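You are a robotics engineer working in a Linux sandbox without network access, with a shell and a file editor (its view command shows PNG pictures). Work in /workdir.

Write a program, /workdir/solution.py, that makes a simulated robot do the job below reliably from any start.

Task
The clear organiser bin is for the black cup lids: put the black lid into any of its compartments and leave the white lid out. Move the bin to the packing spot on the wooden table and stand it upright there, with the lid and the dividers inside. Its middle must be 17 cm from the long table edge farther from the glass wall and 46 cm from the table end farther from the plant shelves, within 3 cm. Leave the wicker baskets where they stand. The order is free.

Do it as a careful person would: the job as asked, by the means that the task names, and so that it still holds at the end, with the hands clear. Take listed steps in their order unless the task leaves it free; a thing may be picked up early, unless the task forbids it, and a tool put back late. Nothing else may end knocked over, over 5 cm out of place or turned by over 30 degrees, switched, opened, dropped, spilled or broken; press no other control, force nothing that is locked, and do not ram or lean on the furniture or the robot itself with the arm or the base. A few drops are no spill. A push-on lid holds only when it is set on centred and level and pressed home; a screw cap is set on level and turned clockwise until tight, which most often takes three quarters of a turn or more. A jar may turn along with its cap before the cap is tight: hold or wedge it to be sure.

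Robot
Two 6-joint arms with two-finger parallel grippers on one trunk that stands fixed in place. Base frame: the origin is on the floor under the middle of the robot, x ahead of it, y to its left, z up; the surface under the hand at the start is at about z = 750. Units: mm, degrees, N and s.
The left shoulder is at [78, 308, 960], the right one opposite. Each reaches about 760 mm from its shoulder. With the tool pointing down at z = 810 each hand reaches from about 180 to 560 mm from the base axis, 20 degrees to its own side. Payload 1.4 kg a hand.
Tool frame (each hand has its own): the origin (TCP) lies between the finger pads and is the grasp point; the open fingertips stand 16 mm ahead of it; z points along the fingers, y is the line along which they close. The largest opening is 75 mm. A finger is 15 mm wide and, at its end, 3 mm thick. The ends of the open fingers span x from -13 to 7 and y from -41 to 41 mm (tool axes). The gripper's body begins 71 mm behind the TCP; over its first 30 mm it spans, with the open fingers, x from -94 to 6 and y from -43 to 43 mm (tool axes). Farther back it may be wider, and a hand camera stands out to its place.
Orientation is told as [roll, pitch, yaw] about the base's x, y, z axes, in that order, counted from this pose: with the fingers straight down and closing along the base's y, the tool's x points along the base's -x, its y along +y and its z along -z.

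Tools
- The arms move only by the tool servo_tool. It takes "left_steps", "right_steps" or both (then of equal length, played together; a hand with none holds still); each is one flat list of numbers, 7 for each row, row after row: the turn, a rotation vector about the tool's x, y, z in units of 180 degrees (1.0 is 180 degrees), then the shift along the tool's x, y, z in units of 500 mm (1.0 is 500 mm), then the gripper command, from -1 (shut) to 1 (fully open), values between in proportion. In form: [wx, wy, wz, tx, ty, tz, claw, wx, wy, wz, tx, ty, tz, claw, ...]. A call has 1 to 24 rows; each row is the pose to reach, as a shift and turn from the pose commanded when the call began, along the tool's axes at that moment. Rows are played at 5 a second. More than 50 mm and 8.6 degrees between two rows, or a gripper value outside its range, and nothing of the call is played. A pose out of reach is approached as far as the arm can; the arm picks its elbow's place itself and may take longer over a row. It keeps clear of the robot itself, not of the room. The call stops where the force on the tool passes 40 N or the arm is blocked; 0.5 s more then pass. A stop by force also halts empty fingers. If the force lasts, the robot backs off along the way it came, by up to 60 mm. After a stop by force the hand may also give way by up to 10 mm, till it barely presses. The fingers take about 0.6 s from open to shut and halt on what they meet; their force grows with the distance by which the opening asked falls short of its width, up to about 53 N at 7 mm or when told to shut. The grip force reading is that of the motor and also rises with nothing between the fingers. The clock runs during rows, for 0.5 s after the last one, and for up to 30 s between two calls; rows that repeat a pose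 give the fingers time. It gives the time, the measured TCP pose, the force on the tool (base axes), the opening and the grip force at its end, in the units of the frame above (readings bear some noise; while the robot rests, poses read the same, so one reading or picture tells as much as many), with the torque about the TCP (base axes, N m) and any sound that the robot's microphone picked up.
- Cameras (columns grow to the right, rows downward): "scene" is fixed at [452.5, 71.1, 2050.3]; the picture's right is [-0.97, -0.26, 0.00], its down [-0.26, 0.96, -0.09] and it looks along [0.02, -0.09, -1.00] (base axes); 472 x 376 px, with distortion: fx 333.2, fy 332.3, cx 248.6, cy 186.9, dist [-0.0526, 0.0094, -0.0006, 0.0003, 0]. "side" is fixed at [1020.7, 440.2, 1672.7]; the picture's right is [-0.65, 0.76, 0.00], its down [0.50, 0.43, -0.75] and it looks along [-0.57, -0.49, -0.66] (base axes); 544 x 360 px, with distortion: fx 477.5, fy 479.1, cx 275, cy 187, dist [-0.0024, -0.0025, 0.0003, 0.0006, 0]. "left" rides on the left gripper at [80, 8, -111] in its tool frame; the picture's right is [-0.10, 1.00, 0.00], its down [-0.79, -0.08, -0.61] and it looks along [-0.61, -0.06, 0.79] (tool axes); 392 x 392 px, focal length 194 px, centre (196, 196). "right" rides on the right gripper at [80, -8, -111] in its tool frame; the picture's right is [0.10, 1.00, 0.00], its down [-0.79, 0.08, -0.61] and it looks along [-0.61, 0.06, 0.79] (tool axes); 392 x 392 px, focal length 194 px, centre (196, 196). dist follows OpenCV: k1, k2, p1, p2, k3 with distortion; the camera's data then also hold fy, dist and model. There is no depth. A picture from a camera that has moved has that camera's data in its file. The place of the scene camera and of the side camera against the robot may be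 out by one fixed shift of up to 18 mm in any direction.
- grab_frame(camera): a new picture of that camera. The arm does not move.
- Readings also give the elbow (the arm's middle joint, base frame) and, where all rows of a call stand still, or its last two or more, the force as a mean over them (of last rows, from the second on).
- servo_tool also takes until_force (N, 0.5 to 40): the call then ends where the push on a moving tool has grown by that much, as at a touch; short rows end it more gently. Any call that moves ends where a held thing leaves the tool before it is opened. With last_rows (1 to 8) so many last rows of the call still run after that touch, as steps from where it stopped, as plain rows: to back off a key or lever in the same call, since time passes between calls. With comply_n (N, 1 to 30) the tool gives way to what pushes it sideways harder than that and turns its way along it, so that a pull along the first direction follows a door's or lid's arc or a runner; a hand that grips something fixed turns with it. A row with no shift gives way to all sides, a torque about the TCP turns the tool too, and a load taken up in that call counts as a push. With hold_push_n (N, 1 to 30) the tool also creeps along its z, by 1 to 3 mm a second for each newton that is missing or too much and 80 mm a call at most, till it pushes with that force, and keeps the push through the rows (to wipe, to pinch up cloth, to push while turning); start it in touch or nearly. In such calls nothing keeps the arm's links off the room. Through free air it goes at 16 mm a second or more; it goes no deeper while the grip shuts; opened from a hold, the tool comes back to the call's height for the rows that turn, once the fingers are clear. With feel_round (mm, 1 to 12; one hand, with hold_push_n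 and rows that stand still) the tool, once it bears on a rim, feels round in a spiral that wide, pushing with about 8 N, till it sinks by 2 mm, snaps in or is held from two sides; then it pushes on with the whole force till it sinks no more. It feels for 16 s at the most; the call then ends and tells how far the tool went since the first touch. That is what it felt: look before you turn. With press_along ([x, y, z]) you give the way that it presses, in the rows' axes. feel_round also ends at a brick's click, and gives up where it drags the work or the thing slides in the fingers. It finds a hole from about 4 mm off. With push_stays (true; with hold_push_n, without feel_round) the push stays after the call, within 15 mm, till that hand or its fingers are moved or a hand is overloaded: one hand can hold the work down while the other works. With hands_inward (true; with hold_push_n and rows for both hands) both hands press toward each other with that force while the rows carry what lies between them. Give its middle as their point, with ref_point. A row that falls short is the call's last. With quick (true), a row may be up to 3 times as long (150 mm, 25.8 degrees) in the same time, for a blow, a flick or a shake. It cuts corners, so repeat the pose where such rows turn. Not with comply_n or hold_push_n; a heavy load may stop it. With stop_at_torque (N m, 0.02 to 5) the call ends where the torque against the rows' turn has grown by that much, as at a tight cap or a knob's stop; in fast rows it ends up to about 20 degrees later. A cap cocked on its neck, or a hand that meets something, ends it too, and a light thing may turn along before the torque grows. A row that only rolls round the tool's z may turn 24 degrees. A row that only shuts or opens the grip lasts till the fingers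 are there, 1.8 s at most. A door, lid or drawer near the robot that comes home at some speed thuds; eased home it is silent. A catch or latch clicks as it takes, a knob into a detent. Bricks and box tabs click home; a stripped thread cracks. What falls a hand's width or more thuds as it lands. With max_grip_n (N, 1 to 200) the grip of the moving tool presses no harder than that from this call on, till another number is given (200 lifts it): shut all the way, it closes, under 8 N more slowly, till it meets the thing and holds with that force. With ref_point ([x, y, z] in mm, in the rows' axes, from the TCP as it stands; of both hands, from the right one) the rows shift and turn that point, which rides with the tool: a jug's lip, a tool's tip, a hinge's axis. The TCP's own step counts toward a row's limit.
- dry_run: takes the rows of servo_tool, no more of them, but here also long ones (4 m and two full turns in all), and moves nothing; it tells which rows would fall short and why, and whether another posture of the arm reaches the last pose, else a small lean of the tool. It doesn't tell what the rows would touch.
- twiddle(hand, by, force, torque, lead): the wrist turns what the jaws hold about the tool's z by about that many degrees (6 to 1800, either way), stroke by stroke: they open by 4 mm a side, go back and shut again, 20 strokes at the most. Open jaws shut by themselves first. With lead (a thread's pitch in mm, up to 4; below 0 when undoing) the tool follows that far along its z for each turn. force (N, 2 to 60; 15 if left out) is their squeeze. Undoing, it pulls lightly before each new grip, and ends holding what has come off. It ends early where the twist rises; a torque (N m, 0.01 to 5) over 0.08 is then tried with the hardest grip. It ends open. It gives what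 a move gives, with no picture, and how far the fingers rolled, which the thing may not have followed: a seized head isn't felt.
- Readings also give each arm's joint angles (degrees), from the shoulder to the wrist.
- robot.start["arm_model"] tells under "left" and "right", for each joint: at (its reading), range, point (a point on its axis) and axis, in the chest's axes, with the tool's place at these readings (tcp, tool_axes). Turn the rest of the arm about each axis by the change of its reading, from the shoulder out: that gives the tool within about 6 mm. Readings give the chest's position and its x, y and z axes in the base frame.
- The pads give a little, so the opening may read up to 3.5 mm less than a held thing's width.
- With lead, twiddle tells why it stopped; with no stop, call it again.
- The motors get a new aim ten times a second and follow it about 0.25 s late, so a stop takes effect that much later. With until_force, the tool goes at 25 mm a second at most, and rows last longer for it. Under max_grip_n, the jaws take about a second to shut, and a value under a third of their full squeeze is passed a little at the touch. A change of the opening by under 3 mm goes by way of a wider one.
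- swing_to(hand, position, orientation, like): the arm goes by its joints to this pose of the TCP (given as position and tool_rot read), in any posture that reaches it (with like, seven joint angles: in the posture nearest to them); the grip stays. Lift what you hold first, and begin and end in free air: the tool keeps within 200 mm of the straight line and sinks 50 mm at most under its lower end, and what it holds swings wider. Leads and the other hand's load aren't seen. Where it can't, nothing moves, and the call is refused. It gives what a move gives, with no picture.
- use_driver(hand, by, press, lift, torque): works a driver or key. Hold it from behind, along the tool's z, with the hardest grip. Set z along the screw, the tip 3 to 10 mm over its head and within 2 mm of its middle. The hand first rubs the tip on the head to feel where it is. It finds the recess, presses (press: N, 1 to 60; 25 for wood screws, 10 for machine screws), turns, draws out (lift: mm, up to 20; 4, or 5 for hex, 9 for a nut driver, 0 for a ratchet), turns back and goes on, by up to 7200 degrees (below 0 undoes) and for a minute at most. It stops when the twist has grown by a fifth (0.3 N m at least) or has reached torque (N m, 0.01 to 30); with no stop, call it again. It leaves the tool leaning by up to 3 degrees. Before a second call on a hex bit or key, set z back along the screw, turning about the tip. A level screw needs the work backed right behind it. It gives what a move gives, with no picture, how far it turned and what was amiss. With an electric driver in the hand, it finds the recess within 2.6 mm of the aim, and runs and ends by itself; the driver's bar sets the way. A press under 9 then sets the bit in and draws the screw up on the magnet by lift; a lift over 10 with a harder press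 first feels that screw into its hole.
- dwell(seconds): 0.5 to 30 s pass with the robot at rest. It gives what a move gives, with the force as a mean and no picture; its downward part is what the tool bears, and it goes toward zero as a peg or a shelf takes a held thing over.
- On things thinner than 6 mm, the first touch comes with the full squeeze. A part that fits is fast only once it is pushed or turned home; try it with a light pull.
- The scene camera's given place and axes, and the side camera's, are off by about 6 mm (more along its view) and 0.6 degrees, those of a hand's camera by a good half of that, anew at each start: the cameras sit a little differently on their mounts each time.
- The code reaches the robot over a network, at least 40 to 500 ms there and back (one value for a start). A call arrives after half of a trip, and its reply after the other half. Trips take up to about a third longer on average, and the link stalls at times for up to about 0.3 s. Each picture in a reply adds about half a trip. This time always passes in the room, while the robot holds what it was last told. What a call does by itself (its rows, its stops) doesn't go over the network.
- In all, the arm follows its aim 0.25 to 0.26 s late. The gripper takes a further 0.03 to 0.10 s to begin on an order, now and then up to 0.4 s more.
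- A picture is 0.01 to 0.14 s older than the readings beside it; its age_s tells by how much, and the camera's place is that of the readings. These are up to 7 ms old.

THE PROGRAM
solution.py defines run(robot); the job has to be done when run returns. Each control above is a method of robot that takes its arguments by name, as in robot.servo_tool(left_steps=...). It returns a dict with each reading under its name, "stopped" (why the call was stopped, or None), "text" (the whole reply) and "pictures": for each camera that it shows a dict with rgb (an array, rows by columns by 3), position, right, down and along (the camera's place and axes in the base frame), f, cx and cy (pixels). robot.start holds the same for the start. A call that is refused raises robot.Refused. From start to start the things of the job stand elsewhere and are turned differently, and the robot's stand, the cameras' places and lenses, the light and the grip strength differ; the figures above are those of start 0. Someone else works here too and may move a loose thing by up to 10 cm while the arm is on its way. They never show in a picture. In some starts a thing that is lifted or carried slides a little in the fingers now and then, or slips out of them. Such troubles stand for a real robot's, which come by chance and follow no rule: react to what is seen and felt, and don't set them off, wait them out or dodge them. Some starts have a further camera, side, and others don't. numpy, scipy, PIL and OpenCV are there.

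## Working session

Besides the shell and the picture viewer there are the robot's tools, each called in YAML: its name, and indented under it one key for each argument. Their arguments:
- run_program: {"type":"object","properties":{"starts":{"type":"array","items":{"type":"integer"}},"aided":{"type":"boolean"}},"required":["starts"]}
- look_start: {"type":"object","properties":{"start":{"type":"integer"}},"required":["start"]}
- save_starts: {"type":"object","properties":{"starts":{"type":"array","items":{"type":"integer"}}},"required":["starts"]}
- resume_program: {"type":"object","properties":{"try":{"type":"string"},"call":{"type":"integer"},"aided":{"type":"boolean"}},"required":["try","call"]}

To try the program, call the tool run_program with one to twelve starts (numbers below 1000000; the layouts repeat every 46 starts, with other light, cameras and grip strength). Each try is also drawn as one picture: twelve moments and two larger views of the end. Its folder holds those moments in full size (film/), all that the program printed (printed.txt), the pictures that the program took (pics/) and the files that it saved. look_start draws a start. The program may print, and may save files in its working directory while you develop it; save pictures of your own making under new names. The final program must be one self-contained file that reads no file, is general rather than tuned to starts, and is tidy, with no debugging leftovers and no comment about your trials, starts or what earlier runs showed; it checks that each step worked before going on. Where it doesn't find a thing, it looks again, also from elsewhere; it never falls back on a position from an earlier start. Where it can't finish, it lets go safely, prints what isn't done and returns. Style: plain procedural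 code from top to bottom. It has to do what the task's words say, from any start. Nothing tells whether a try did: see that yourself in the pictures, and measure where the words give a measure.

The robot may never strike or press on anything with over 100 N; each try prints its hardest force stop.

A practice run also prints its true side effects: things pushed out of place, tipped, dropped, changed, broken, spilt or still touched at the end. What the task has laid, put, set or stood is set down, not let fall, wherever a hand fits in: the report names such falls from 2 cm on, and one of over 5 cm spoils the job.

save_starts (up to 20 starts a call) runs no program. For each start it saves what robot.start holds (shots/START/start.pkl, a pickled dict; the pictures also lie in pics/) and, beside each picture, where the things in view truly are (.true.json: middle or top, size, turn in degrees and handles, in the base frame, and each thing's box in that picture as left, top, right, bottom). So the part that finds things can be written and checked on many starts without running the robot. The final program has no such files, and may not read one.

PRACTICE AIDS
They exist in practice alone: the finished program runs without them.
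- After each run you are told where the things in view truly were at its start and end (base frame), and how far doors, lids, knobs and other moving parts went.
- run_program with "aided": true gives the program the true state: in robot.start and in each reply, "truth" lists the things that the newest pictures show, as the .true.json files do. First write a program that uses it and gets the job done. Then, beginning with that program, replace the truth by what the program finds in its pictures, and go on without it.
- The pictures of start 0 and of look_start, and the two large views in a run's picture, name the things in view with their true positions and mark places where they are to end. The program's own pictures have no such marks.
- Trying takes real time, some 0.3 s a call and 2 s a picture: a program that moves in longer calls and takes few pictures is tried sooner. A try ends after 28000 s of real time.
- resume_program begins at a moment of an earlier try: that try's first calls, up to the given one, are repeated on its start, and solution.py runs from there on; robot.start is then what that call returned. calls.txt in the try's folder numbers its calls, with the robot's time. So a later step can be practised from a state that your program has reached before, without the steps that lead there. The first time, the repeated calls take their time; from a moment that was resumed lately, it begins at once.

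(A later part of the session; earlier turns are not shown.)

```bash
cd /workdir && ls && grep -A30 "FORCED PULL" runs/042_*/log.txt | cut -c1-220 | head -100
```

```text
bin_best.pkl
bin_best2.pkl
bin_cases.pkl
dbg.py
dev.py
e1.py
e2.py
e3.py
e4.py
e5.py
edge_cases.pkl
lg.sh
lib0.py
main.py
main_v1.py
main_v2.py
main_v3.py
main_v4.py
main_v5.py
main_v6.py
mk.sh
mont.py
o.txt
pics
resume.py
runs
sets.py
shots
show.py
showg.py
solution.py
start0
summ.py
swings.pkl
t1.py
t10.py
t11.py
t12.py
t13.py
t14.py
t15.py
t16.py
t17.py
t18.py
t19.py
t2.py
t20.py
t21.py
t22.py
t23.py
t24.py
t3.py
t30.py
t31.py
t32.py
t33.py
t34.py
t35.py
t36.py
t37.py
t38.py
t39.py
t4.py
t40.py
t41.py
t42.py
t43.py
t44.py
t5.py
t50.py
t51.py
t52.py
t53.py
t54.py
t55.py
t56.py
t57.py
t6.py
t60.py
t61.py
t62.py
t63.py
t64.py
t65.py
t66.py
t67.py
t7.py
t70.py
t71.py
t72.py
t73.py
t74.py
t75.py
t76.py
t77.py
t78.py
t79.py
t8.py
t80.py
t81.py
t82.py
t83.py
t84.py
t85.py
t86.py
t87.py
t9.py
tail.py
util.py
v
vis0.py
vis1.py
x1.py
x2.py
x3.py
x4.py
x5.py
x6.py
x7.py
x8.py
x9.py
xc.py
runs/042_start214/log.txt:FORCED PULL 69.0
runs/042_start214/log.txt- 48 118s swing left 4 p [619.1, 221.2, 931.2] F [-8.0, 1.2, -2.1] open 0.0 38.6 q [ 14  44  61  45  98 -76]  
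runs/042_start214/log.txt-        err [-2.8 -1.   4.3] [ 0.4  0.  -0.3]
runs/042_start214/log.txt-    49 fit_lid [677.4 225.7 859.   -1.2  -0.8   2. ]
runs/042_start214/log.txt- 50 122s move left 5 p [645.2, 225.8, 906.3] F [-10.1, 2.0, -2.1] open 0.0 38.6 q [ 13  51  56  43  97 -76]  
runs/042_start214/log.txt-        err [0.4 0.3 3.3] [-0.1 -0.4  0.1]
runs/042_start214/log.txt- 51 124s move left 3 p [650.6, 223.9, 894.2] F [8.6, -2.7, 2.3] open 0.0 38.3 q [ 13  52  58  38  97 -76]  
runs/042_start214/log.txt-        err [ 5.5 -1.3  8.2] [-0.1 -1.8 -0. ]
runs/042_start214/log.txt- 52 127s move left 13 p [594.8, 223.6, 893.9] F [4.6, -2.5, 1.6] open 0.0 38.4 q [ 15  37  83  27  98 -75]  
runs/042_start214/log.txt-        err [8.7 0.5 8.7] [ 0.2 -2.3 -0. ]
runs/042_start214/log.txt- 53 130s move left 6 p [586.2, 226.1, 921.1] F [6.1, -1.1, -1.5] open 0.0 38.6 q [ 15  36  78  37  98 -75]  
runs/042_start214/log.txt-        err [ 0.7  2.1 -4.1] [0.1 0.6 0.2]
runs/042_start214/log.txt- 55 132s swing left 4 p [540.9, 224.7, 992.6] F [1.8, -0.7, -0.9] open 75.0 0.1 q [ 17  23  81  46  98 -73]  
runs/042_start214/log.txt-        err [ 4.3  0.9 -3.1] [-0.2 -0.3 -0.2]
runs/042_start214/log.txt-      TRUE black [620.0, 228.0, 863.0] yaw -90.0 tilt 0 [853.0, 872.0]
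runs/042_start214/log.txt-    shift [3.  4.5 1.4] 0.95
runs/042_start214/log.txt-    56 find_lid [619.9 230.7 870.    0.    0.   -0. ]
runs/042_start214/log.txt-    56 fit_lid [625.6 224.9 859.3  -0.2  -0.6  -0. ]
runs/042_start214/log.txt-    56 find_cover_edge (np.float64(29.0), np.float64(2.994893012135822))
runs/042_start214/log.txt- 58 137s swing left 5 p [642.6, 225.5, 927.3] F [-10.6, 2.5, -0.4] open 0.2 40.2 q [ 14  42  72  27 100 -76]  
runs/042_start214/log.txt-        err [-4.  -2.9  1.5] [-0.5  0.2 -0.2]
runs/042_start214/log.txt-    59 fit_lid [621.8 227.6 857.8  -0.2  -1.6   3. ]
runs/042_start214/log.txt- 60 141s move left 5 p [666.7, 232.6, 897.5] F [-6.8, 1.4, 0.0] open 0.2 40.0 q [ 13  49  68  23 100 -78]  
runs/042_start214/log.txt-        err [-1.8  0.4  1.1] [-0.  0.  0.]
runs/042_start214/log.txt-    61 fit_lid [620.6 227.6 857.7  -0.2  -1.7   3. ]
runs/042_start214/log.txt- 62 143s move left 3 p [666.3, 231.9, 881.6] F [-9.3, 2.6, 0.3] open 0.2 39.6 q [ 13  49  70  19 100 -78]  
runs/042_start214/log.txt-        err [-1.5 -0.3  1.3] [-0.1 -0.3  0. ]
runs/042_start214/log.txt-    63 fit_lid [619.8 227.3 857.7  -0.2  -1.8   3. ]
runs/042_start214/log.txt- 64 146s move left 4 p [657.7, 231.7, 879.9] F [9.6, -1.6, 0.7] open 0.2 40.2 q [ 14  47  75  16 101 -77]  
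runs/042_start214/log.txt-        err [ 2.8  0.4 -0.1] [-0.2 -0.7  0.1]
runs/042_start214/log.txt-      TRUE black [614.0, 230.0, 863.0] yaw -90.0 tilt 0 [853.0, 872.0]
--
runs/042_start236/log.txt:FORCED PULL 63.0
runs/042_start236/log.txt- 48 100s swing left 5 p [274.0, 545.1, 935.8] F [-5.5, -2.6, -2.2] open 0.0 41.0 q [-34  -4 126  32 108 -55]  
runs/042_start236/log.txt-        err [-1.3 -0.4 -0.7] [-0.  -0.1 -0.1]
runs/042_start236/log.txt-    49 fit_lid [292.7 595.1 860.3   0.6  -2.9  47.3]
runs/042_start236/log.txt- 50 103s move left 6 p [280.0, 564.9, 904.0] F [-1.2, -2.2, -0.2] open 0.0 40.7 q [-37   1 129  23 106 -58]  
runs/042_start236/log.txt-        err [-0.7  0.7  0.2] [-0.   0.1  0. ]
runs/042_start236/log.txt- 51 104s move left 3 p [284.3, 568.4, 895.0] F [0.1, 0.8, 3.7] open 0.0 41.4 q [-36   2 130  18 107 -58]  
runs/042_start236/log.txt-        err [2.7 4.  8.2] [ 1.4 -0.9  0.1]
runs/042_start236/log.txt- 52 106s move left 7 p [269.5, 521.4, 893.8] F [3.5, 4.7, 1.5] open 0.0 40.4 q [-29  -6 139  19 111 -51]  
runs/042_start236/log.txt-        err [4.  7.5 8.3] [ 2.3 -1.1  0.3]
runs/042_start236/log.txt- 53 108s move left 6 p [262.7, 513.4, 923.7] F [-0.4, -1.4, -2.2] open 0.0 40.8 q [-29 -10 133  31 109 -51]  
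runs/042_start236/log.txt-        err [-0.8 -0.1 -1.8] [-0.2  0.5  0.1]
runs/042_start236/log.txt- 55 110s swing left 6 p [216.5, 486.2, 996.6] F [-0.1, -1.2, 0.2] open 75.0 0.1 q [-36 -36 134  50  95 -80]  
runs/042_start236/log.txt-        err [1.  1.8 2.6] [ 0.4 -0.2  0.3]
runs/042_start236/log.txt-      TRUE black [273.0, 542.0, 863.0] yaw -44.0 tilt 0 [853.0, 872.0]
runs/042_start236/log.txt-    shift [ 7.2 -0.7 -6.8] 0.98
runs/042_start236/log.txt-    56 find_lid [276.3 558.1 870.    0.    0.   45.3]
runs/042_start236/log.txt-    56 fit_lid [278.1 558.4 866.9   0.2  -1.8  45.3]
runs/042_start236/log.txt-    56 find_cover_edge (np.float64(37.0), np.float64(48.304519006734196))
runs/042_start236/log.txt- 58 114s swing left 6 p [286.2, 573.2, 934.2] F [-3.7, -5.4, -2.0] open 0.2 38.8 q [-42  -9 134  19  93 -84]  
runs/042_start236/log.txt-        err [-2.5 -2.2 -0.3] [0.1 0.2 0.1]
runs/042_start236/log.txt-    59 fit_lid [273.5 558.4 861.2   0.9  -2.6  48.3]
runs/042_start236/log.txt- 60 117s move left 6 p [301.0, 593.9, 900.7] F [-0.8, -2.7, 1.4] open 0.2 38.0 q [-43   0 135   7  92 -85]  
runs/042_start236/log.txt-        err [-0.8 -0.5 -0.5] [ 0.2  0.1 -0.1]
runs/042_start236/log.txt-    61 fit_lid [269.7 558.1 860.8   1.   -2.7  48.3]
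runs/042_start236/log.txt- 62 119s move left 3 p [298.5, 593.5, 885.6] F [0.0, -0.9, 1.9] open 0.2 37.6 q [-43   2 138   3  92 -85]  
runs/042_start236/log.txt-        err [-0.1 -0.9  0.7] [0.  0.1 0. ]
runs/042_start236/log.txt-    63 fit_lid [268.4 557.4 860.4   1.   -2.9  48.3]
runs/042_start236/log.txt- 64 121s move left 4 p [286.4, 581.7, 886.1] F [3.7, 2.9, -0.5] open 0.2 38.3 q [-43  -2 142   2  92 -85]  
runs/042_start236/log.txt-        err [2.5 2.9 2.4] [ 0.4 -0.3 -0.1]
runs/042_start236/log.txt-      TRUE black [264.0, 534.0, 863.0] yaw -45.0 tilt 0 [853.0, 872.0]
```

```bash
cd /workdir && sed -n 1,400p main.py
```

```text
"""Stands the organiser bin on the packing spot and puts the black cup lid into it.

The right hand pinches the bin's low front wall and slides the bin over the table. The lid is wider than
the gripper opens, so the left hand pinches it where it overhangs what it lies on.

Lengths are in mm, angles in degrees. A tool pose is a pair (position, axes). The place of a thing is
[x, y, z, tilt about x, tilt about y, yaw]. The table's x runs away from the robot, towards the glass
wall, and its y to the left, towards the plant shelves.
"""
from itertools import product
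from types import SimpleNamespace

import cv2
import numpy as np
from scipy.spatial.transform import Rotation

TABLE_Z = 750.0
SPOT = (170.0, 460.0, 0.0)          # from the table's near right corner
EDGE_RIM, END_RIM = 5.0, 10.0       # the table reaches this far beyond the border seen from above

# The bin's bright edges from the middle of its foot, left half; the low wall is at -x.
BIN_EDGES = [
    [(123.5, 0, 176), (123.5, 167, 176), (115, 188, 176), (94, 196.5, 176), (-48, 196.5, 176), (-69, 196, 169),
     (-93, 194, 146), (-112.5, 189, 116), (-123.5, 172, 74), (-123.5, 0, 74)],
    [(-5, 0, 131), (-5, 185, 131)],
    [(111, 60, 131), (-41, 60, 131), (-72, 60, 129), (-100, 60, 113), (-118, 60, 85)]]
BIN_LEDGE = [(121.5, 0, 154), (121.5, 166, 154), (113, 186, 154), (93, 194, 154), (-70, 194, 154)]
# Their straight, level stretches: middle, axis along which they run, length.
BIN_BARS = [((123.5, 0, 176), 1, 320), ((-123.5, 0, 74), 1, 340), ((-5, 0, 131), 1, 360),
            ((25, 196.5, 176), 0, 140), ((25, -196.5, 176), 0, 140), ((30, 60, 131), 0, 160), ((30, -60, 131), 0, 160)]
BIN_FLOOR = 4.0

LID_RADIUS = 46.7
LID_HEIGHT = 18.5
LID_PROFILE = [(LID_RADIUS, 0), (45, 8), (38.5, LID_HEIGHT)]
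COVER_THICKNESS = 8.0
COVER_HEIGHT = 103.0                # of the lidded basket
OVERHANG_DEPTH = 17.0               # how far the lid's middle is to lie behind the cover's edge for the pinch
FIRST_DEPTH, GRIP_DEPTH = 9.0, 28.0  # how far the lid reaches behind the TCP when pinched and when carried
CARRY_PITCH = 36.0                  # up to this the lid rests on the lower finger even if the grip gives
RELEASE_PITCH = 52.0                # of the hand when it stands the lid in the bin
LAST_PITCH, LAST_LEAN = 60.0, 35.0  # of the hand and of the lid when that leaves the finger
LOOSE_OPENING = 30.0

PLATE_FRONT = 165.0                 # of the plate that carries the arms
FULL_OPENING = 75.0
FINGERTIP = 16.0
# Outlines of the open fingertips as the left hand's camera sees them, in the tool's axes.
FINGER_OUTLINES = [
    [(6, -48.2, -13.1), (6, -44.5, 4.4), (6, -42, 16.3), (6, -38.2, 16.3), (-1, -37.5, 13.6), (-3.2, -37.5, 12.7),
     (-10.3, -37.5, 5.7)],
    [(-15.1, 37.5, 2.6), (-7.3, 37.5, 12.2), (-2.1, 37.5, 16.5), (6, 38.2, 16.3), (6, 41.3, 16.3), (6, 43.7, 2.4),
     (6, 45.9, -8.5), (6, 52.7, -25.1)]]
WRIST = np.array([-44.0, 0, -166])  # where the last two joints' axes meet, in the tool's axes
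STRAIGHT_ELBOW = 20.0
JOINTS = [0, 1, 3, 4, 5, 6]         # the entries of a joint reading that move
JOINT_LAG = np.array([0.2, 0.38, 0.37, 0.3, 0.25, 0.22])
TOOL_DOWN = np.diag([-1.0, 1.0, -1.0])
SIDES = {'left': 1, 'right': -1}
VIEW_AXES = ('right', 'down', 'along')


class Setback(Exception):
    """A step did not work; the job goes on from a fresh look."""


# ---------------------------------------------------------------- geometry

def turn(vector):
    return cv2.Rodrigues(np.radians(np.array(vector, float)))[0]


def turn_vector(axes):
    return np.degrees(Rotation.from_matrix(axes).as_rotvec())


def yawed(angle):
    return turn([0, 0, angle])


def tool_axes(azimuth, pitch, roll=0):
    """Axes of a tool that points `pitch` below level. With a roll of 90 one finger is above the other."""
    return yawed(azimuth) @ turn([0, pitch - 90, 0]) @ TOOL_DOWN @ yawed(roll)


def axes_of(place):
    return turn([place[3], place[4], 0]) @ yawed(place[5])


def to_base(place, points):
    return place[:3] + np.asarray(points, float) @ axes_of(place).T


def to_local(place, points):
    return (np.asarray(points, float) - place[:3]) @ axes_of(place)


def pose_at(place, point, azimuth, pitch, roll=0):
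    return to_base(place, point), axes_of(place) @ tool_axes(azimuth, pitch, roll)


def raised(pose, height):
    return pose[0] + [0, 0, height], pose[1]


def backed(pose, distance):
    return pose[0] - distance * pose[1][:, 2], pose[1]


def points_along(lines, step):
    """Evenly spaced points on polylines, and the directions there."""
    points, directions = [], []
    for line in lines:
        for a, b in zip(np.array(line, float), np.array(line[1:], float)):
            length = np.linalg.norm(b - a)
            count = max(1, round(length / step))
            points += [a + (b - a) * (k + 0.5) / count for k in range(count)]
            directions += [(b - a) / length] * count
    return np.array(points), np.array(directions)


# ---------------------------------------------------------------- arms

def connect(robot):
    bot = SimpleNamespace(robot=robot, reading=robot.start, aim={}, opening={}, mount={}, table_yaw=0.0,
                          camera_shift={name: np.zeros(3) for name in ('left', 'right', 'scene')}, finger_match=0.0,
                          lid_source=None, upside_down=False, holds_bin=False,
                          undone='the table was not found, so nothing was moved')
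    for hand in SIDES:
        position, axes = bot.aim[hand] = tool_pose(bot, hand)
        bot.opening[hand] = FULL_OPENING
        picture = robot.start['pictures'][hand]
        bot.mount[hand] = dict(picture, position=(picture['position'] - position) @ axes,
                               **{name: picture[name] @ axes for name in VIEW_AXES})
    return bot


def tool_pose(bot, hand):
    axes = Rotation.from_euler('xyz', bot.reading[hand + '_tool_rot'], degrees=True).as_matrix() @ TOOL_DOWN
    return np.array(bot.reading[hand + '_position'], float), axes


def arm_chain(bot, hand, angles):
    """The tool's pose at these joint angles, and a point on each joint's axis with its direction."""
    model = bot.robot.start['arm_model'][hand]
    axes, origin = np.eye(3), np.array(bot.robot.start['chest position'], float)
    points, directions = [], []
    for angle, joint in zip(angles, JOINTS):
        point, direction = np.array(model['point'][joint]), np.array(model['axis'][joint])
        points.append(axes @ point + origin)
        directions.append(axes @ direction)
        step = turn(direction * (angle - model['at'][joint]))
        origin, axes = origin + axes @ (point - step @ point), axes @ step
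    pose = axes @ model['tcp'] + origin, axes @ np.array(model['tool_axes']).T
    return pose, np.array(points), np.array(directions)


def shoulder(bot, hand):
    return arm_chain(bot, hand, np.zeros(6))[1][0]


def solve_arm(bot, hand, pose):
    """Joint angles for a pose and their least distance from a limit, which is -1 for a pose out of reach."""
    low, high = np.array(bot.robot.start['arm_model'][hand]['range'])[JOINTS].T
    low[2] = STRAIGHT_ELBOW
    wrist = pose[0] + pose[1] @ WRIST - shoulder(bot, hand)
    angles = np.array([-SIDES[hand] * np.degrees(np.arctan2(wrist[1], wrist[0])), 25, 90, 20, 90, 0])
    for _ in range(50):
        (position, axes), points, directions = arm_chain(bot, hand, angles)
        error = np.r_[pose[0] - position, 200 * np.radians(turn_vector(pose[1] @ axes.T))]
        if np.linalg.norm(error) < 0.05:
            return angles, min((angles - low).min(), (high - angles).min())
        jacobian = np.vstack([np.cross(directions, position - points).T, 200 * directions.T])
        step = np.degrees(np.linalg.solve(jacobian.T @ jacobian + 20 * np.eye(6), jacobian.T @ error))
        angles = np.clip(angles + step * min(1, 20 / np.abs(step).max()), low, high)
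    return angles, -1


def joint_path(bot, hand, pose, count):
    """The tool's poses on the way to `pose` when all joints turn evenly."""
    start, goal = solve_arm(bot, hand, bot.aim[hand])[0], solve_arm(bot, hand, pose)[0]
    return [arm_chain(bot, hand, angles)[0] for angles in np.linspace(start, goal, count)]


def steps(bot, hand, poses, openings):
    """The argument that gives servo_tool or dry_run one row for each pose."""
    position, axes = bot.aim[hand]
    rows = [[*turn_vector(axes.T @ pose[1]) / 180, *(pose[0] - position) @ axes / 500, 2 * opening / FULL_OPENING - 1]
            for pose, opening in zip(poses, openings)]
    return {hand + '_steps': np.ravel(rows).tolist()}


def reachable(bot, hand, poses, margin=4):
    """Whether the arm can go through these poses, with room at its joints' limits and clear of the robot itself."""
    if any(solve_arm(bot, hand, pose)[1] < margin for pose in poses):
        return False
    path = joint_path(bot, hand, poses[0], 8)[1:] + poses[1:]
    return 'fall short' not in bot.robot.dry_run(**steps(bot, hand, path, [bot.opening[hand]] * len(path)))['text']


def first_reachable(bot, hand, poses, purpose, margin=4):
    for pose in poses:
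        if reachable(bot, hand, [pose], margin):
            return pose
    raise Setback(f'the {hand} hand cannot reach {purpose}')


def play(bot, hand, poses, opening=None, **options):
    """Sends one row for each pose, while the fingers go evenly to `opening`."""
    last = bot.opening[hand] if opening is None else opening
    openings = np.linspace(bot.opening[hand], last, len(poses) + 1)[1:]
    for first in range(0, len(poses), 24):
        part = slice(first, first + 24)
        bot.reading = bot.robot.servo_tool(**steps(bot, hand, poses[part], openings[part]), **options)
        bot.aim[hand], bot.opening[hand] = poses[part][-1], openings[part][-1]
        if bot.reading['stopped'] or 'out of reach' in bot.reading['text']:
            bot.aim[hand] = tool_pose(bot, hand)
            raise Setback(f'the {hand} hand stopped: {bot.reading["stopped"] or "out of reach"}')


def straight(start, end, stride, least=1):
    rotation = turn_vector(start[1].T @ end[1])
    count = int(np.ceil(max(1, least, np.linalg.norm(end[0] - start[0]) / stride, np.linalg.norm(rotation) / 7.5)))
    return [(start[0] + (end[0] - start[0]) * k / count, start[1] @ turn(rotation * k / count))
            for k in range(1, count + 1)]


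def led(bot, hand, pose):
    """The pose to command so that the joints, which stop short by their friction, come to rest at `pose`."""
    now, goal = solve_arm(bot, hand, tool_pose(bot, hand))[0], solve_arm(bot, hand, pose)[0]
    plain = arm_chain(bot, hand, goal)[0]
    ahead = arm_chain(bot, hand, goal + JOINT_LAG * np.clip((goal - now) / 0.2, -1, 1))[0]
    return pose[0] + ahead[0] - plain[0], ahead[1] @ plain[1].T @ pose[1]


def bend_needed(bot, hand, pose):
    """How far the shoulder or the elbow has to turn for this pose. A stretched arm sways if that goes fast."""
    angles, margin = solve_arm(bot, hand, pose)
    if margin < 0:
        raise Setback(f'a pose is out of reach of the {hand} hand')
    return np.abs(angles - solve_arm(bot, hand, bot.aim[hand])[0])[:3].max()


def move(bot, hand, pose, stride=35, opening=None):
    """Moves the tool along a straight line, by `stride` in each row at most."""
    least = 4 * bend_needed(bot, hand, pose) / stride
    play(bot, hand, straight(bot.aim[hand], led(bot, hand, pose), stride, least), opening)


def swing(bot, hand, pose, opening=None):
    """Moves through free air by turning all joints evenly."""
    poses = joint_path(bot, hand, pose, 2 + int(bend_needed(bot, hand, pose) / 6))
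    while any(len(straight(a, b, 42)) > 1 for a, b in zip(poses, poses[1:])):
        poses = joint_path(bot, hand, pose, len(poses) + 1)
    play(bot, hand, straight(bot.aim[hand], poses[0], 42)[:-1] + poses, opening)


def set_fingers(bot, hand, opening, **options):
    """Opens or shuts the fingers in place and gives the opening that they come to."""
    bot.opening[hand] = opening
    play(bot, hand, [bot.aim[hand]] * 4, **options)
    return bot.reading[hand + '_opening']


def rise(bot, hand, height=1000.0):
    """Lifts the hand straight up, leaning the tool outwards where the wrist needs it."""
    position, axes = tool_pose(bot, hand)
    if position[2] < height - 20:
        outwards = position - shoulder(bot, hand)
        hinge = np.array([outwards[1], -outwards[0], 0]) / np.hypot(*outwards[:2])
        poses = [(np.r_[position[:2], height], turn(hinge * lean) @ axes) for lean in (0, 10, 20, 30, -10, -20, -30)]
        move(bot, hand, first_reachable(bot, hand, poses, 'a place above the things', 0.5), 25)


def park(bot, hand):
    """Brings the hand up and to its own side, out of the scene camera's way.

    Rows are relative, so the move ends with an absolute one, which cancels what they have drifted.
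    """
    azimuth = bot.table_yaw + 75 * SIDES[hand]
    pose = np.r_[shoulder(bot, hand)[:2], 1020] + yawed(azimuth) @ [300, 0, 0], tool_axes(azimuth, 75)
    if np.linalg.norm(pose[0] - bot.aim[hand][0]) > 1:
        rise(bot, hand)
        swing(bot, hand, pose, FULL_OPENING)
        orientation = Rotation.from_matrix(pose[1] @ TOOL_DOWN).as_euler('xyz', degrees=True)
        bot.reading = bot.robot.swing_to(hand=hand, position=pose[0].tolist(), orientation=orientation.tolist(),
                                         like=list(bot.reading[hand + '_joint angles']))
        bot.aim[hand] = pose


# ---------------------------------------------------------------- pictures

def project(picture, points):
    offset = np.asarray(points, float) - picture['position']
    depth = offset @ picture['along']
    depth = np.where(depth > 1, depth, np.nan)
    x, y = offset @ picture['right'] / depth, offset @ picture['down'] / depth
    if 'dist' in picture:
        k1, k2, p1, p2, k3 = picture['dist']
        r2 = x * x + y * y
        radial = 1 + r2 * (k1 + r2 * (k2 + r2 * k3))
        x, y = (x * radial + 2 * p1 * x * y + p2 * (r2 + 2 * x * x),
                y * radial + 2 * p2 * x * y + p1 * (r2 + 2 * y * y))
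    return np.stack([picture['cx'] + picture['f'] * x, picture['cy'] + picture.get('fy', picture['f']) * y], -1)


def on_level(picture, pixels, z):
    """Where the rays of these pixels meet the height z."""
    matrix = np.array([[picture['f'], 0, picture['cx']], [0, picture.get('fy', picture['f']), picture['cy']], [0, 0, 1]])
    flat = cv2.undistortPoints(np.float64(pixels).reshape(-1, 1, 2), matrix, np.float64(picture.get('dist', [0] * 5)))
    rays = flat[:, :, 0] * picture['right'] + flat[:, :, 1] * picture['down'] + picture['along']
    return picture['position'] + rays * (z - picture['position'][2]) / np.minimum(rays[:, 2:], -1e-3)


def hand_mask(mount, opening):
    """The pixels of a hand's camera that the gripper itself covers."""
    finger = np.array([(7, 0, 17), (7, 5, 17), (-4, 0, 17), (-16, 0, 3), (-50, 0, -55), (7, 0, -72), (7, 29, -62),
                       (7, 29, -72)]) + [0, opening / 2, 0]
    body = [(x, y, z) for x in (7, -94) for y in (-52, 52) for z in (-66, -130)]
    mask = np.zeros(mount['rgb'].shape[:2], np.uint8)
    for part in (finger, finger * [1, -1, 1], body):
        cv2.fillConvexPoly(mask, cv2.convexHull(np.int32(project(mount, part))), 1)
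    return cv2.dilate(mask, np.ones((7, 7))) > 0


def steady_picture(bot, hand):
    """A picture of a hand's camera, taken again while the arm still sways."""
    for _ in range(5):
        position, axes = tool_pose(bot, hand)
        picture = bot.robot.grab_frame(camera=hand)['pictures'][hand]
        if np.linalg.norm(picture['position'] - position - axes @ bot.mount[hand]['position']) < 2.2:
            break
        bot.reading = bot.robot.dwell(seconds=0.7)
    return picture


def look(bot, camera):
    """A new picture, with the camera's place corrected and with `hidden` marking what the gripper covers."""
    if camera == 'scene':
        picture = bot.robot.grab_frame(camera=camera)['pictures'][camera]
        return dict(picture, position=picture['position'] + bot.camera_shift[camera],
                    hidden=np.zeros(picture['rgb'].shape[:2], bool))
    picture = steady_picture(bot, camera)
    if camera == 'left' and bot.opening[camera] == FULL_OPENING:
        calibrate_on_fingers(bot, picture)
    mount = dict(bot.mount[camera], position=bot.mount[camera]['position'] + bot.camera_shift[camera])
    return dict(picture, position=picture['position'] + tool_pose(bot, camera)[1] @ bot.camera_shift[camera],
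                hidden=hand_mask(mount, bot.reading[camera + '_opening']))


def look_towards(bot, hand, point):
    """A wide view of the table from a hand held high, in the direction of `point`."""
    heading = point - shoulder(bot, hand)
    azimuth = np.degrees(np.arctan2(heading[1], heading[0]))
    position = np.r_[shoulder(bot, hand)[:2], 1100] + yawed(azimuth) @ [250, 0, 0]
    poses = [(position, tool_axes(azimuth, pitch)) for pitch in (68, 62, 56)]
    swing(bot, hand, first_reachable(bot, hand, poses, 'a view of the table'), 0)
    return look(bot, hand)


def shade(picture, channel):
    """The logarithm of one colour, so that contrasts do not depend on the light; NaN where hidden."""
    image = np.log(cv2.GaussianBlur(picture['rgb'][..., channel].astype(np.float32), (0, 0), 0.7) + 25)
    return np.where(picture.get('hidden', False), np.float32(np.nan), image)


def sample(image, pixels):
    table = np.nan_to_num(pixels, nan=-99).astype(np.float32).reshape(-1, pixels.shape[-2], 2)
    values = cv2.remap(image, table, None, cv2.INTER_LINEAR, borderMode=cv2.BORDER_CONSTANT, borderValue=np.nan)
    return values.reshape(pixels.shape[:-1])


def across(directions):
    return directions[..., ::-1] * [1, -1] / np.linalg.norm(directions, axis=-1, keepdims=True)


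def fit_outline(outline, response, guess, spread, reaches, least, shifts=(0,)):
    """Moves a model onto the edges of a picture.

    outline(values) gives the model's pixels and their normals, response(pixels, normals) tells how much the
    picture looks like the edge there, and `spread` how far each value may be from its guess. One fit begins at
    each of the `shifts` from the guess. Gives the best one's values, and for each of its points whether it lies
    on an edge and whether it is in view.
    """
    guess, stiffness, fits = np.array(guess, float), 1 / np.square(spread), []
    for shift in shifts:
        values = guess + shift
        for reach in reaches:
            pixels, normals = outline(values)
            offsets = np.linspace(-reach, reach, 33)
            strength = response(pixels[:, None] + offsets[:, None] * normals[:, None], normals[:, None])
            in_view = np.isfinite(strength[:, len(offsets) // 2])
            strength = np.nan_to_num(strength) * (1 - 0.3 * (offsets / reach) ** 2)
            found, gaps = in_view & (strength.max(1) > least), offsets[strength.argmax(1)]
            jacobian = np.nan_to_num([np.sum((outline(values + step)[0] - pixels) * normals, 1) / 0.01
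                                      for step in 0.01 * np.eye(len(values))]).T
            change = np.zeros(len(values))
            for sharpness in range(1, 7):
                weights = found / (1 + ((gaps - jacobian @ change) / max(0.5, reach / sharpness)) ** 2) ** 2 / 1.5
                change = np.linalg.solve(jacobian.T @ (weights[:, None] * jacobian) + np.diag(stiffness),
```

```bash
cd /workdir && sed -n 400,760p main.py
```

```text
                change = np.linalg.solve(jacobian.T @ (weights[:, None] * jacobian) + np.diag(stiffness),
                                         jacobian.T @ (weights * gaps) + stiffness * (guess - values))
            values = values + change
        fits.append((values, found & (np.abs(gaps - jacobian @ change) < 1.2), in_view))
    return max(fits, key=lambda fit: fit[1].sum())


def level_shifts(reach, step):
    offsets = sorted(range(-reach, reach + 1, step), key=abs)
    return [[x, y, 0, 0, 0, 0] for x in offsets for y in offsets]


def brightening(image):
    return lambda pixels, normals: sample(image, pixels + normals) - sample(image, pixels - normals)


def calibrate_on_fingers(bot, picture):
    """Finds where the left camera sits against its open fingertips, and keeps the clearest measurement."""
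    points, directions = points_along(FINGER_OUTLINES, 1.5)

    def outline(shift):
        pixels = project(bot.mount['left'], points - shift)
        return pixels, across(project(bot.mount['left'], points - shift + directions) - pixels)

    shift, matched, _ = fit_outline(outline, brightening(shade(picture, 0)), [0, 0, 0], [5, 5, 6], (12, 8, 4, 2, 2), 0.12)
    if matched.mean() > max(bot.finger_match, 0.6):
        bot.camera_shift['left'], bot.finger_match = shift, matched.mean()


# ---------------------------------------------------------------- finding the table

def table_border(picture):
    """Points round the table top as far as it is seen, and for each whether it is more than the picture's frame."""
    rgb = cv2.GaussianBlur(picture['rgb'].astype(np.float32), (0, 0), 1)
    warmth = rgb[..., 0] - rgb[..., 2]
    level = np.percentile(warmth, 92)
    wood = (warmth > max(0.25 * level, 8)) & (rgb[..., 0] > 0.5 * np.median(rgb[warmth >= level, 0]))
    wood = cv2.morphologyEx(np.uint8(wood), cv2.MORPH_OPEN, np.ones((3, 3)))
    patches = [contour[:, 0] for contour in cv2.findContours(wood, cv2.RETR_EXTERNAL, cv2.CHAIN_APPROX_NONE)[0]
               if cv2.contourArea(contour) > 900]
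    if not patches:
        raise Setback('the table is not in view')
    pixels = np.vstack(patches)
    inside = np.all((pixels > 2) & (pixels < np.array(wood.shape[::-1]) - 3), 1)
    return on_level(picture, pixels, TABLE_Z), inside


def outer_edge(points, real, azimuth, jut):
    """The side of a border that faces away from `azimuth`: its points and the length over which it is seen.

    Wooden parts under the table top may show beyond that side by as much as `jut`.
    """
    depth, along = (points @ yawed(azimuth)).T[:2]
    bands = real & (np.abs(depth - np.percentile(depth, 1) - np.arange(0, jut, 2)[:, None]) < 6)
    on_edge = bands[bands.sum(1).argmax()]
    return points[on_edge], 20 * len(set(along[on_edge] // 20))


def find_near_edge(picture):
    """The yaw of the table and the distance of its near edge from the robot."""
    points, real = table_border(picture)
    yaw = max(np.arange(-60, 60.5, 0.5), key=lambda azimuth: len(outer_edge(points, real, azimuth, 90)[0]))
    edge, length = outer_edge(points, real, yaw, 90)
    if length < 250:
        raise Setback('the near edge of the table is not in view')
    depth, along = (edge @ yawed(yaw)).T[:2]
    yaw -= np.degrees(np.polyfit(along, depth, 1)[0])
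    return yaw, np.median(edge @ yawed(yaw)[:, 0]) - EDGE_RIM


def find_right_end(picture, yaw, near):
    """Where the right end of the table lies along the table's y, or None."""
    points, real = table_border(picture)
    nearby = np.abs(points @ yawed(yaw)[:, 0] - near - 300) < 350
    if not nearby.any():
        return None
    edge, length = outer_edge(points[nearby], real[nearby], yaw + 90, 14)
    return np.median(edge @ yawed(yaw)[:, 1]) - END_RIM if length >= 160 else None


# ---------------------------------------------------------------- finding the bin

def search_bin(picture, around, reach, yaws):
    """The place within `reach` where the bin's straight edges best match the bright lines of the picture."""
    image, step, rim = shade(picture, 2), 4, 50
    ticks = step * np.arange(-reach // step - rim, reach // step + rim + 1)
    grid = np.stack(np.meshgrid(ticks, ticks, [0], indexing='ij'), -1)[:, :, 0]
    best, place = -np.inf, None
    for yaw in yaws:
        centre, score = np.r_[around[:5], around[5] + yaw], 0
        for middle, axis, length in BIN_BARS:
            view = sample(image, project(picture, to_base(centre, grid + middle)))
            line = view - (np.roll(view, 2, 1 - axis) + np.roll(view, -2, 1 - axis)) / 2
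            line = cv2.blur(np.clip(np.nan_to_num(line), -0.15, 0.15), np.roll([1, length // step], axis))
            score = score + cv2.dilate(line, np.ones((3, 3)))[rim:-rim, rim:-rim] * np.sqrt(length)
        score = cv2.blur(score, (3, 3))
        if score.max() > best:
            offset = grid[rim:-rim, rim:-rim].reshape(-1, 3)[score.argmax()]
            best, place = score.max(), np.r_[to_base(centre, offset), centre[3:]]
    return place


def fit_bin(picture, guess, spread, least, shifts=(0,)):
    """The bin's place near `guess`, or None. `spread` is the doubt in height and in tilt.

    The share `least` of the edges of either direction must be seen. Only from nearby does the ledge under the rim
    show as a line of its own.
    """
    image = shade(picture, 2)
    lines = BIN_EDGES + [BIN_LEDGE] * int(np.linalg.norm(guess[:3] - picture['position']) < 700)
    points, directions = points_along(lines + [np.array(line) * [1, -1, 1] for line in lines], 10)
    distances = np.linalg.norm(to_base(guess, points) - picture['position'], axis=1)
    widths = np.maximum(2, 4.5 * picture['f'] / distances)[:, None, None]

    def outline(place):
        pixels = project(picture, to_base(place, points))
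        return pixels, across(project(picture, to_base(place, points + directions)) - pixels)

    def bright_line(pixels, normals):
        a, b = sample(image, pixels - widths * normals), sample(image, pixels + widths * normals)
        return sample(image, pixels) - 0.75 * np.maximum(a, b) - 0.25 * np.minimum(a, b)

    place, matched, in_view = fit_outline(outline, bright_line, guess, [30, 30, spread[0], spread[1], spread[1], 5],
                                          (12, 9, 6, 4, 3, 2, 2), 0.03, shifts)
    lengthwise = np.abs(directions[:, 1]) > 0.7
    clear = all(matched[part].sum() > max(10, least * in_view[part].sum()) for part in (lengthwise, ~lengthwise))
    return place if clear else None


def find_bin(picture, around, reach, turned, spread=(4, 0.3)):
    """The upright bin's place within `reach` and `turned` degrees of `around`, or None."""
    upright = np.r_[around[:2], TABLE_Z, 0, 0, around[5]]
    return fit_bin(picture, search_bin(picture, upright, reach, np.arange(-turned, turned + 1, 4)), spread, 0.5)


def refit_bin(picture, box, least):
    """The bin's place as the readings of the arm that took the picture have it, their errors included; or None.

    The fits begin from the places where the bin would appear if the hand leaned and lay off its readings.
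    """
    ray = box[:3] - picture['position']
    errors = product((0, -3, 3, -6, 6), (0, -3, 3), (0, -20, 20), (0, -20, 20))
    shifts = [np.r_[turn([a, b, 0]) @ ray - ray + [x, y, 0], a, b, 0] for a, b, x, y in errors]
    return fit_bin(picture, box, (16, 4), least, shifts)


def follow_bin(bot, hand, box, reach):
    """The bin's place from a new picture of a hand, in which a held lid hides some of the edges."""
    seen = refit_bin(look(bot, hand), box, 0.35 if hand == 'left' else 0.6)
    if seen is None or np.linalg.norm(seen[:3] - box[:3]) > reach:
        raise Setback('the bin is not where it was')
    return seen


# ---------------------------------------------------------------- finding the lid

def lid_rings(upside_down):
    angles = np.linspace(0, 2 * np.pi, 72, endpoint=False)
    profile = [(radius, LID_HEIGHT - z if upside_down else z) for radius, z in LID_PROFILE]
    return np.array([np.c_[radius * np.cos(angles), radius * np.sin(angles), z + 0 * angles] for radius, z in profile])


def lid_silhouette(picture, place, rings):
    """Pixels round the lid with their outward normals."""
    pixels = project(picture, to_base(place, rings))
    normals = across(np.roll(pixels[1], -1, 0) - np.roll(pixels[1], 1, 0))
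    normals *= np.sign(np.sum(normals * (pixels[1] - pixels[1].mean(0))))
    return pixels[np.sum(pixels * normals, -1).argmax(0), np.arange(len(normals))], normals


def lid_shade(picture, warmth=0, floor=0):
    """A picture in which the black lid is dark, with its small glints removed.

    `warmth` sets wood and wicker off from the lid's grey reflections, and `floor` evens out what is dark.
    """
    red, _, blue = np.float32(picture['rgb']).transpose(2, 0, 1)
    image = cv2.morphologyEx(red + warmth * np.maximum(red - blue, 0), cv2.MORPH_OPEN, np.ones((3, 3)))
    return shade(dict(picture, rgb=image[..., None] + floor), 0)


def fit_lid(picture, guess, reach, spread, upside_down):
    """The lid's place within about `reach` of `guess`, or None. `spread` is the doubt in x, y, z and tilt."""
    rings = lid_rings(upside_down)
    place, matched, in_view = fit_outline(
        lambda values: lid_silhouette(picture, values, rings), brightening(lid_shade(picture, 2, 50)), guess,
        [*spread, spread[-1], 0.01], (12, 8, 5, 3, 2, 2) if reach else (6, 4, 3, 2, 2), 0.07, level_shifts(reach, 12))
    return place if matched.sum() > max(16, 0.55 * in_view.sum()) else None


def find_lid(picture, table, heights, least):
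    """The place on the table where a ring of the lid's size is darkest against what is round it, or None.

    The lid's flat top may mirror a lamp, so only its rim counts. A full match scores 1; it must pass `least`.
    """
    image, step = lid_shade(picture), 4
    grid = np.stack(np.meshgrid(np.arange(-60, 860, step), np.arange(-60, 1420, step), [0], indexing='ij'), -1)[:, :, 0]
    best, lid = least, None
    for z in heights:
        points = to_base(np.r_[table[:2], z, table[3:]], grid)
        view, score = sample(image, project(picture, points + [0, 0, LID_HEIGHT / 3])), 0
        for angle in range(0, 360, 15):
            shifts = np.int32(np.round(np.outer([39, 44, 54, 59], yawed(angle)[0, :2]) / step))
            views = [np.roll(view, shift, (0, 1)) for shift in shifts]
            score = score + np.tanh(np.nan_to_num(np.minimum(*views[2:]) - np.minimum(*views[:2])) / 0.3) / 24
        score = np.where(grid[..., 0] > 0, cv2.blur(score, (3, 3)), 0)
        if score.max() > best:
            best, lid = score.max(), np.r_[points.reshape(-1, 3)[score.argmax()], 0, 0, table[5]]
    return lid


def find_cover_edge(picture, lid):
    """How far the lid's middle lies behind the near edge of the basket's cover, and that edge's yaw; or None.

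    The edge juts out a little over the basket's white lining, the first whitish line in front of the lid.
    """
    whiteness = shade(picture, 2) - 0.7 * shade(picture, 0)
    depths, yaws = np.arange(-20.0, 200), lid[5] + np.arange(-12, 13)
    grid = np.stack(np.meshgrid(-depths, np.arange(-110, 201, 5), [-COVER_THICKNESS], indexing='ij'), -1)[:, :, 0]
    beside_lid = np.linalg.norm(grid, axis=2) > LID_RADIUS + 12
    scores = []
    for yaw in yaws:
        view = np.where(beside_lid, sample(whiteness, project(picture, to_base(np.r_[lid[:5], yaw], grid))), np.nan)
        score = np.clip(np.nan_to_num(view[4:] - view[:-4]), -0.4, 0.4).sum(1)
        scores.append(np.convolve(score, [0.25, 0.5, 0.25], 'same'))
    scores = np.array(scores)
    clear = np.flatnonzero(scores.max(0) > 2.4)
    if len(clear) == 0:
        return None
    nearest = scores[:, :clear[0] + 22]
    row, column = np.unravel_index(nearest.argmax(), nearest.shape)
    return depths[2 + column] + 3, yaws[row]


# ---------------------------------------------------------------- the table and the bin

def survey(bot):
    """Clears the view and gives the place of the table's near right corner."""
    for hand in SIDES:
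        rise(bot, hand)
    bot.table_yaw, near = find_near_edge(look(bot, 'scene'))
    for hand in SIDES:
        park(bot, hand)
    picture = look(bot, 'scene')
    middle = np.r_[yawed(bot.table_yaw) @ [near + 350, -200, TABLE_Z], 0, 0, bot.table_yaw]
    box = find_bin(picture, middle, 450, 24, (10, 0.3))
    if box is None:
        box = look_for_bin(bot, middle)
    else:
        correction = np.array([0, 0, TABLE_Z - box[2]])
        bot.camera_shift['scene'] += correction
        picture['position'] += correction
        box[:3] += correction
    yaw, near = find_near_edge(picture)
    end = find_right_end(picture, yaw, near)
    if end is None:
        end = right_end_from_hand(bot, box, yaw, near)
    return np.r_[yawed(yaw) @ [near, end, TABLE_Z], 0, 0, yaw]


def look_for_bin(bot, around):
    """Looks over the table with the right hand for a bin that the scene camera does not show."""
    for aside in (0, -250, 250):
        box = find_bin(look_towards(bot, 'right', to_base(around, [0, aside, 0])), around, 450, 32, (12, 3))
        if box is not None:
            return np.r_[box[:2], TABLE_Z, 0, 0, box[5]]
    raise Setback('the bin is nowhere in view')


def right_end_from_hand(bot, box, yaw, near):
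    """Looks at the table's end together with the bin, whose known place corrects that of the hand's camera."""
    for aside in (200, 300, 100):
        picture = look_towards(bot, 'right', to_base(box, [0, -aside, 0]))
        seen = refit_bin(picture, box, 0.6)
        if seen is not None:
            correction = axes_of(box) @ axes_of(seen).T
            end = find_right_end(dict(picture, position=to_base(box, to_local(seen, picture['position'])),
                                      **{name: correction @ picture[name] for name in VIEW_AXES}), yaw, near)
            if end is not None:
                return end
    raise Setback('the end of the table is not in view')


def wall_grasp(box, roll, height=0, pitch=85):
    return pose_at(box, [-122, 0, 66 + height], 0, pitch, roll)


def clear_of_robot(spot, shift):
    """The spot, turned as far as needed for the bin to stay clear of the robot's plate, which may overhang the table."""
    spot = spot.copy()
    corners = np.array([(-124, 172, 0), (-120, 184, 0), (-112, 190, 0)])
    while abs(spot[5]) > 2 and to_base(spot, corners * [1, np.sign(spot[5]), 1])[:, 0].min() + shift < PLATE_FRONT + 15:
        spot[5] -= np.sign(spot[5])
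    return spot


def slide_bin(bot, box, spot):
    """Pinches the bin's low wall with the right hand and slides the bin to the spot."""
    def margin(roll):
        poses = [wall_grasp(place, roll, height) for place in (box, clear_of_robot(spot, 0)) for height in (0, 70)]
        return min(solve_arm(bot, 'right', pose)[1] for pose in poses)

    roll = max((90, -90), key=margin)
    views = [wall_grasp(box, roll, 170, pitch) for pitch in (75, 65, 55)]
    swing(bot, 'right', first_reachable(bot, 'right', views, 'the bin'), 44)
    seen = follow_bin(bot, 'right', box, 70)
    move(bot, 'right', wall_grasp(seen, roll, 70))
    seen = follow_bin(bot, 'right', seen, 25)
    spot = clear_of_robot(spot, seen[0] - box[0])
    move(bot, 'right', wall_grasp(seen, roll), 15)
    bot.holds_bin = True
    if not 1 < set_fingers(bot, 'right', 0) < 9:
        raise Setback("the fingers missed the bin's wall")
    for stroke in range(4):
        now = find_bin(look(bot, 'scene'), box, 130, 12)
        if now is None and stroke > 0:
            break
        box = box if now is None else now
        if np.linalg.norm(box[:2] - spot[:2]) < 5:
            break
        position, axes = bot.aim['right'] if stroke else tool_pose(bot, 'right')
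        rotation = yawed(0 if stroke else spot[5] - box[5])
        goal = np.r_[spot[:2], 0] + rotation @ (position - np.r_[box[:2], 0]), rotation @ axes
        if not reachable(bot, 'right', [goal], 0.5):
            raise Setback('the right hand cannot follow the bin to its spot')
        play(bot, 'right', straight(bot.aim['right'], goal, 15))
        if bot.reading['right_opening'] < 1:
            raise Setback('the bin slipped out of the fingers')
        box = spot
    let_go_of_bin(bot)


def let_go_of_bin(bot):
    bot.holds_bin = False
    play(bot, 'right', straight(bot.aim['right'], tool_pose(bot, 'right'), 10))
    set_fingers(bot, 'right', 40)
    move(bot, 'right', backed(tool_pose(bot, 'right'), 60), 20)


# ---------------------------------------------------------------- the lid

def look_for_lid(bot, table, box):
    """Looks into the bin and over the table with the left hand for a lid that the scene camera does not show."""
    for point in (box[:3], *to_base(table, [(300, along, 0) for along in (700, 950, 1200)])):
        lid = find_lid(look_towards(bot, 'left', point), table, [TABLE_Z, TABLE_Z + COVER_HEIGHT], 0.7)
        if lid is not None:
            return lid
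    raise Setback('the black lid is nowhere in view')


def inspect_lid(bot, table, lid):
    """Looks at the lid from above with the left hand.

    Gives its place, turned as the cover's edge in front of it, and how far its middle lies behind that edge.
    A lid that has slipped from the fingers may lie upside down; taken as upright, it seems to hover over the cover.
    """
    views = [backed(pose_at(lid, [0, 0, 0], azimuth, pitch, 90), distance)
             for pitch, distance in ((60, 160), (50, 170), (70, 150), (40, 180)) for azimuth in (0, 20, 40)]
    swing(bot, 'left', first_reachable(bot, 'left', views, 'a view of the lid'), FULL_OPENING)
    picture = look(bot, 'left')
    lid = find_lid(picture, table, TABLE_Z + np.arange(-30, 136, 15), 0.75)
    if lid is not None:
```

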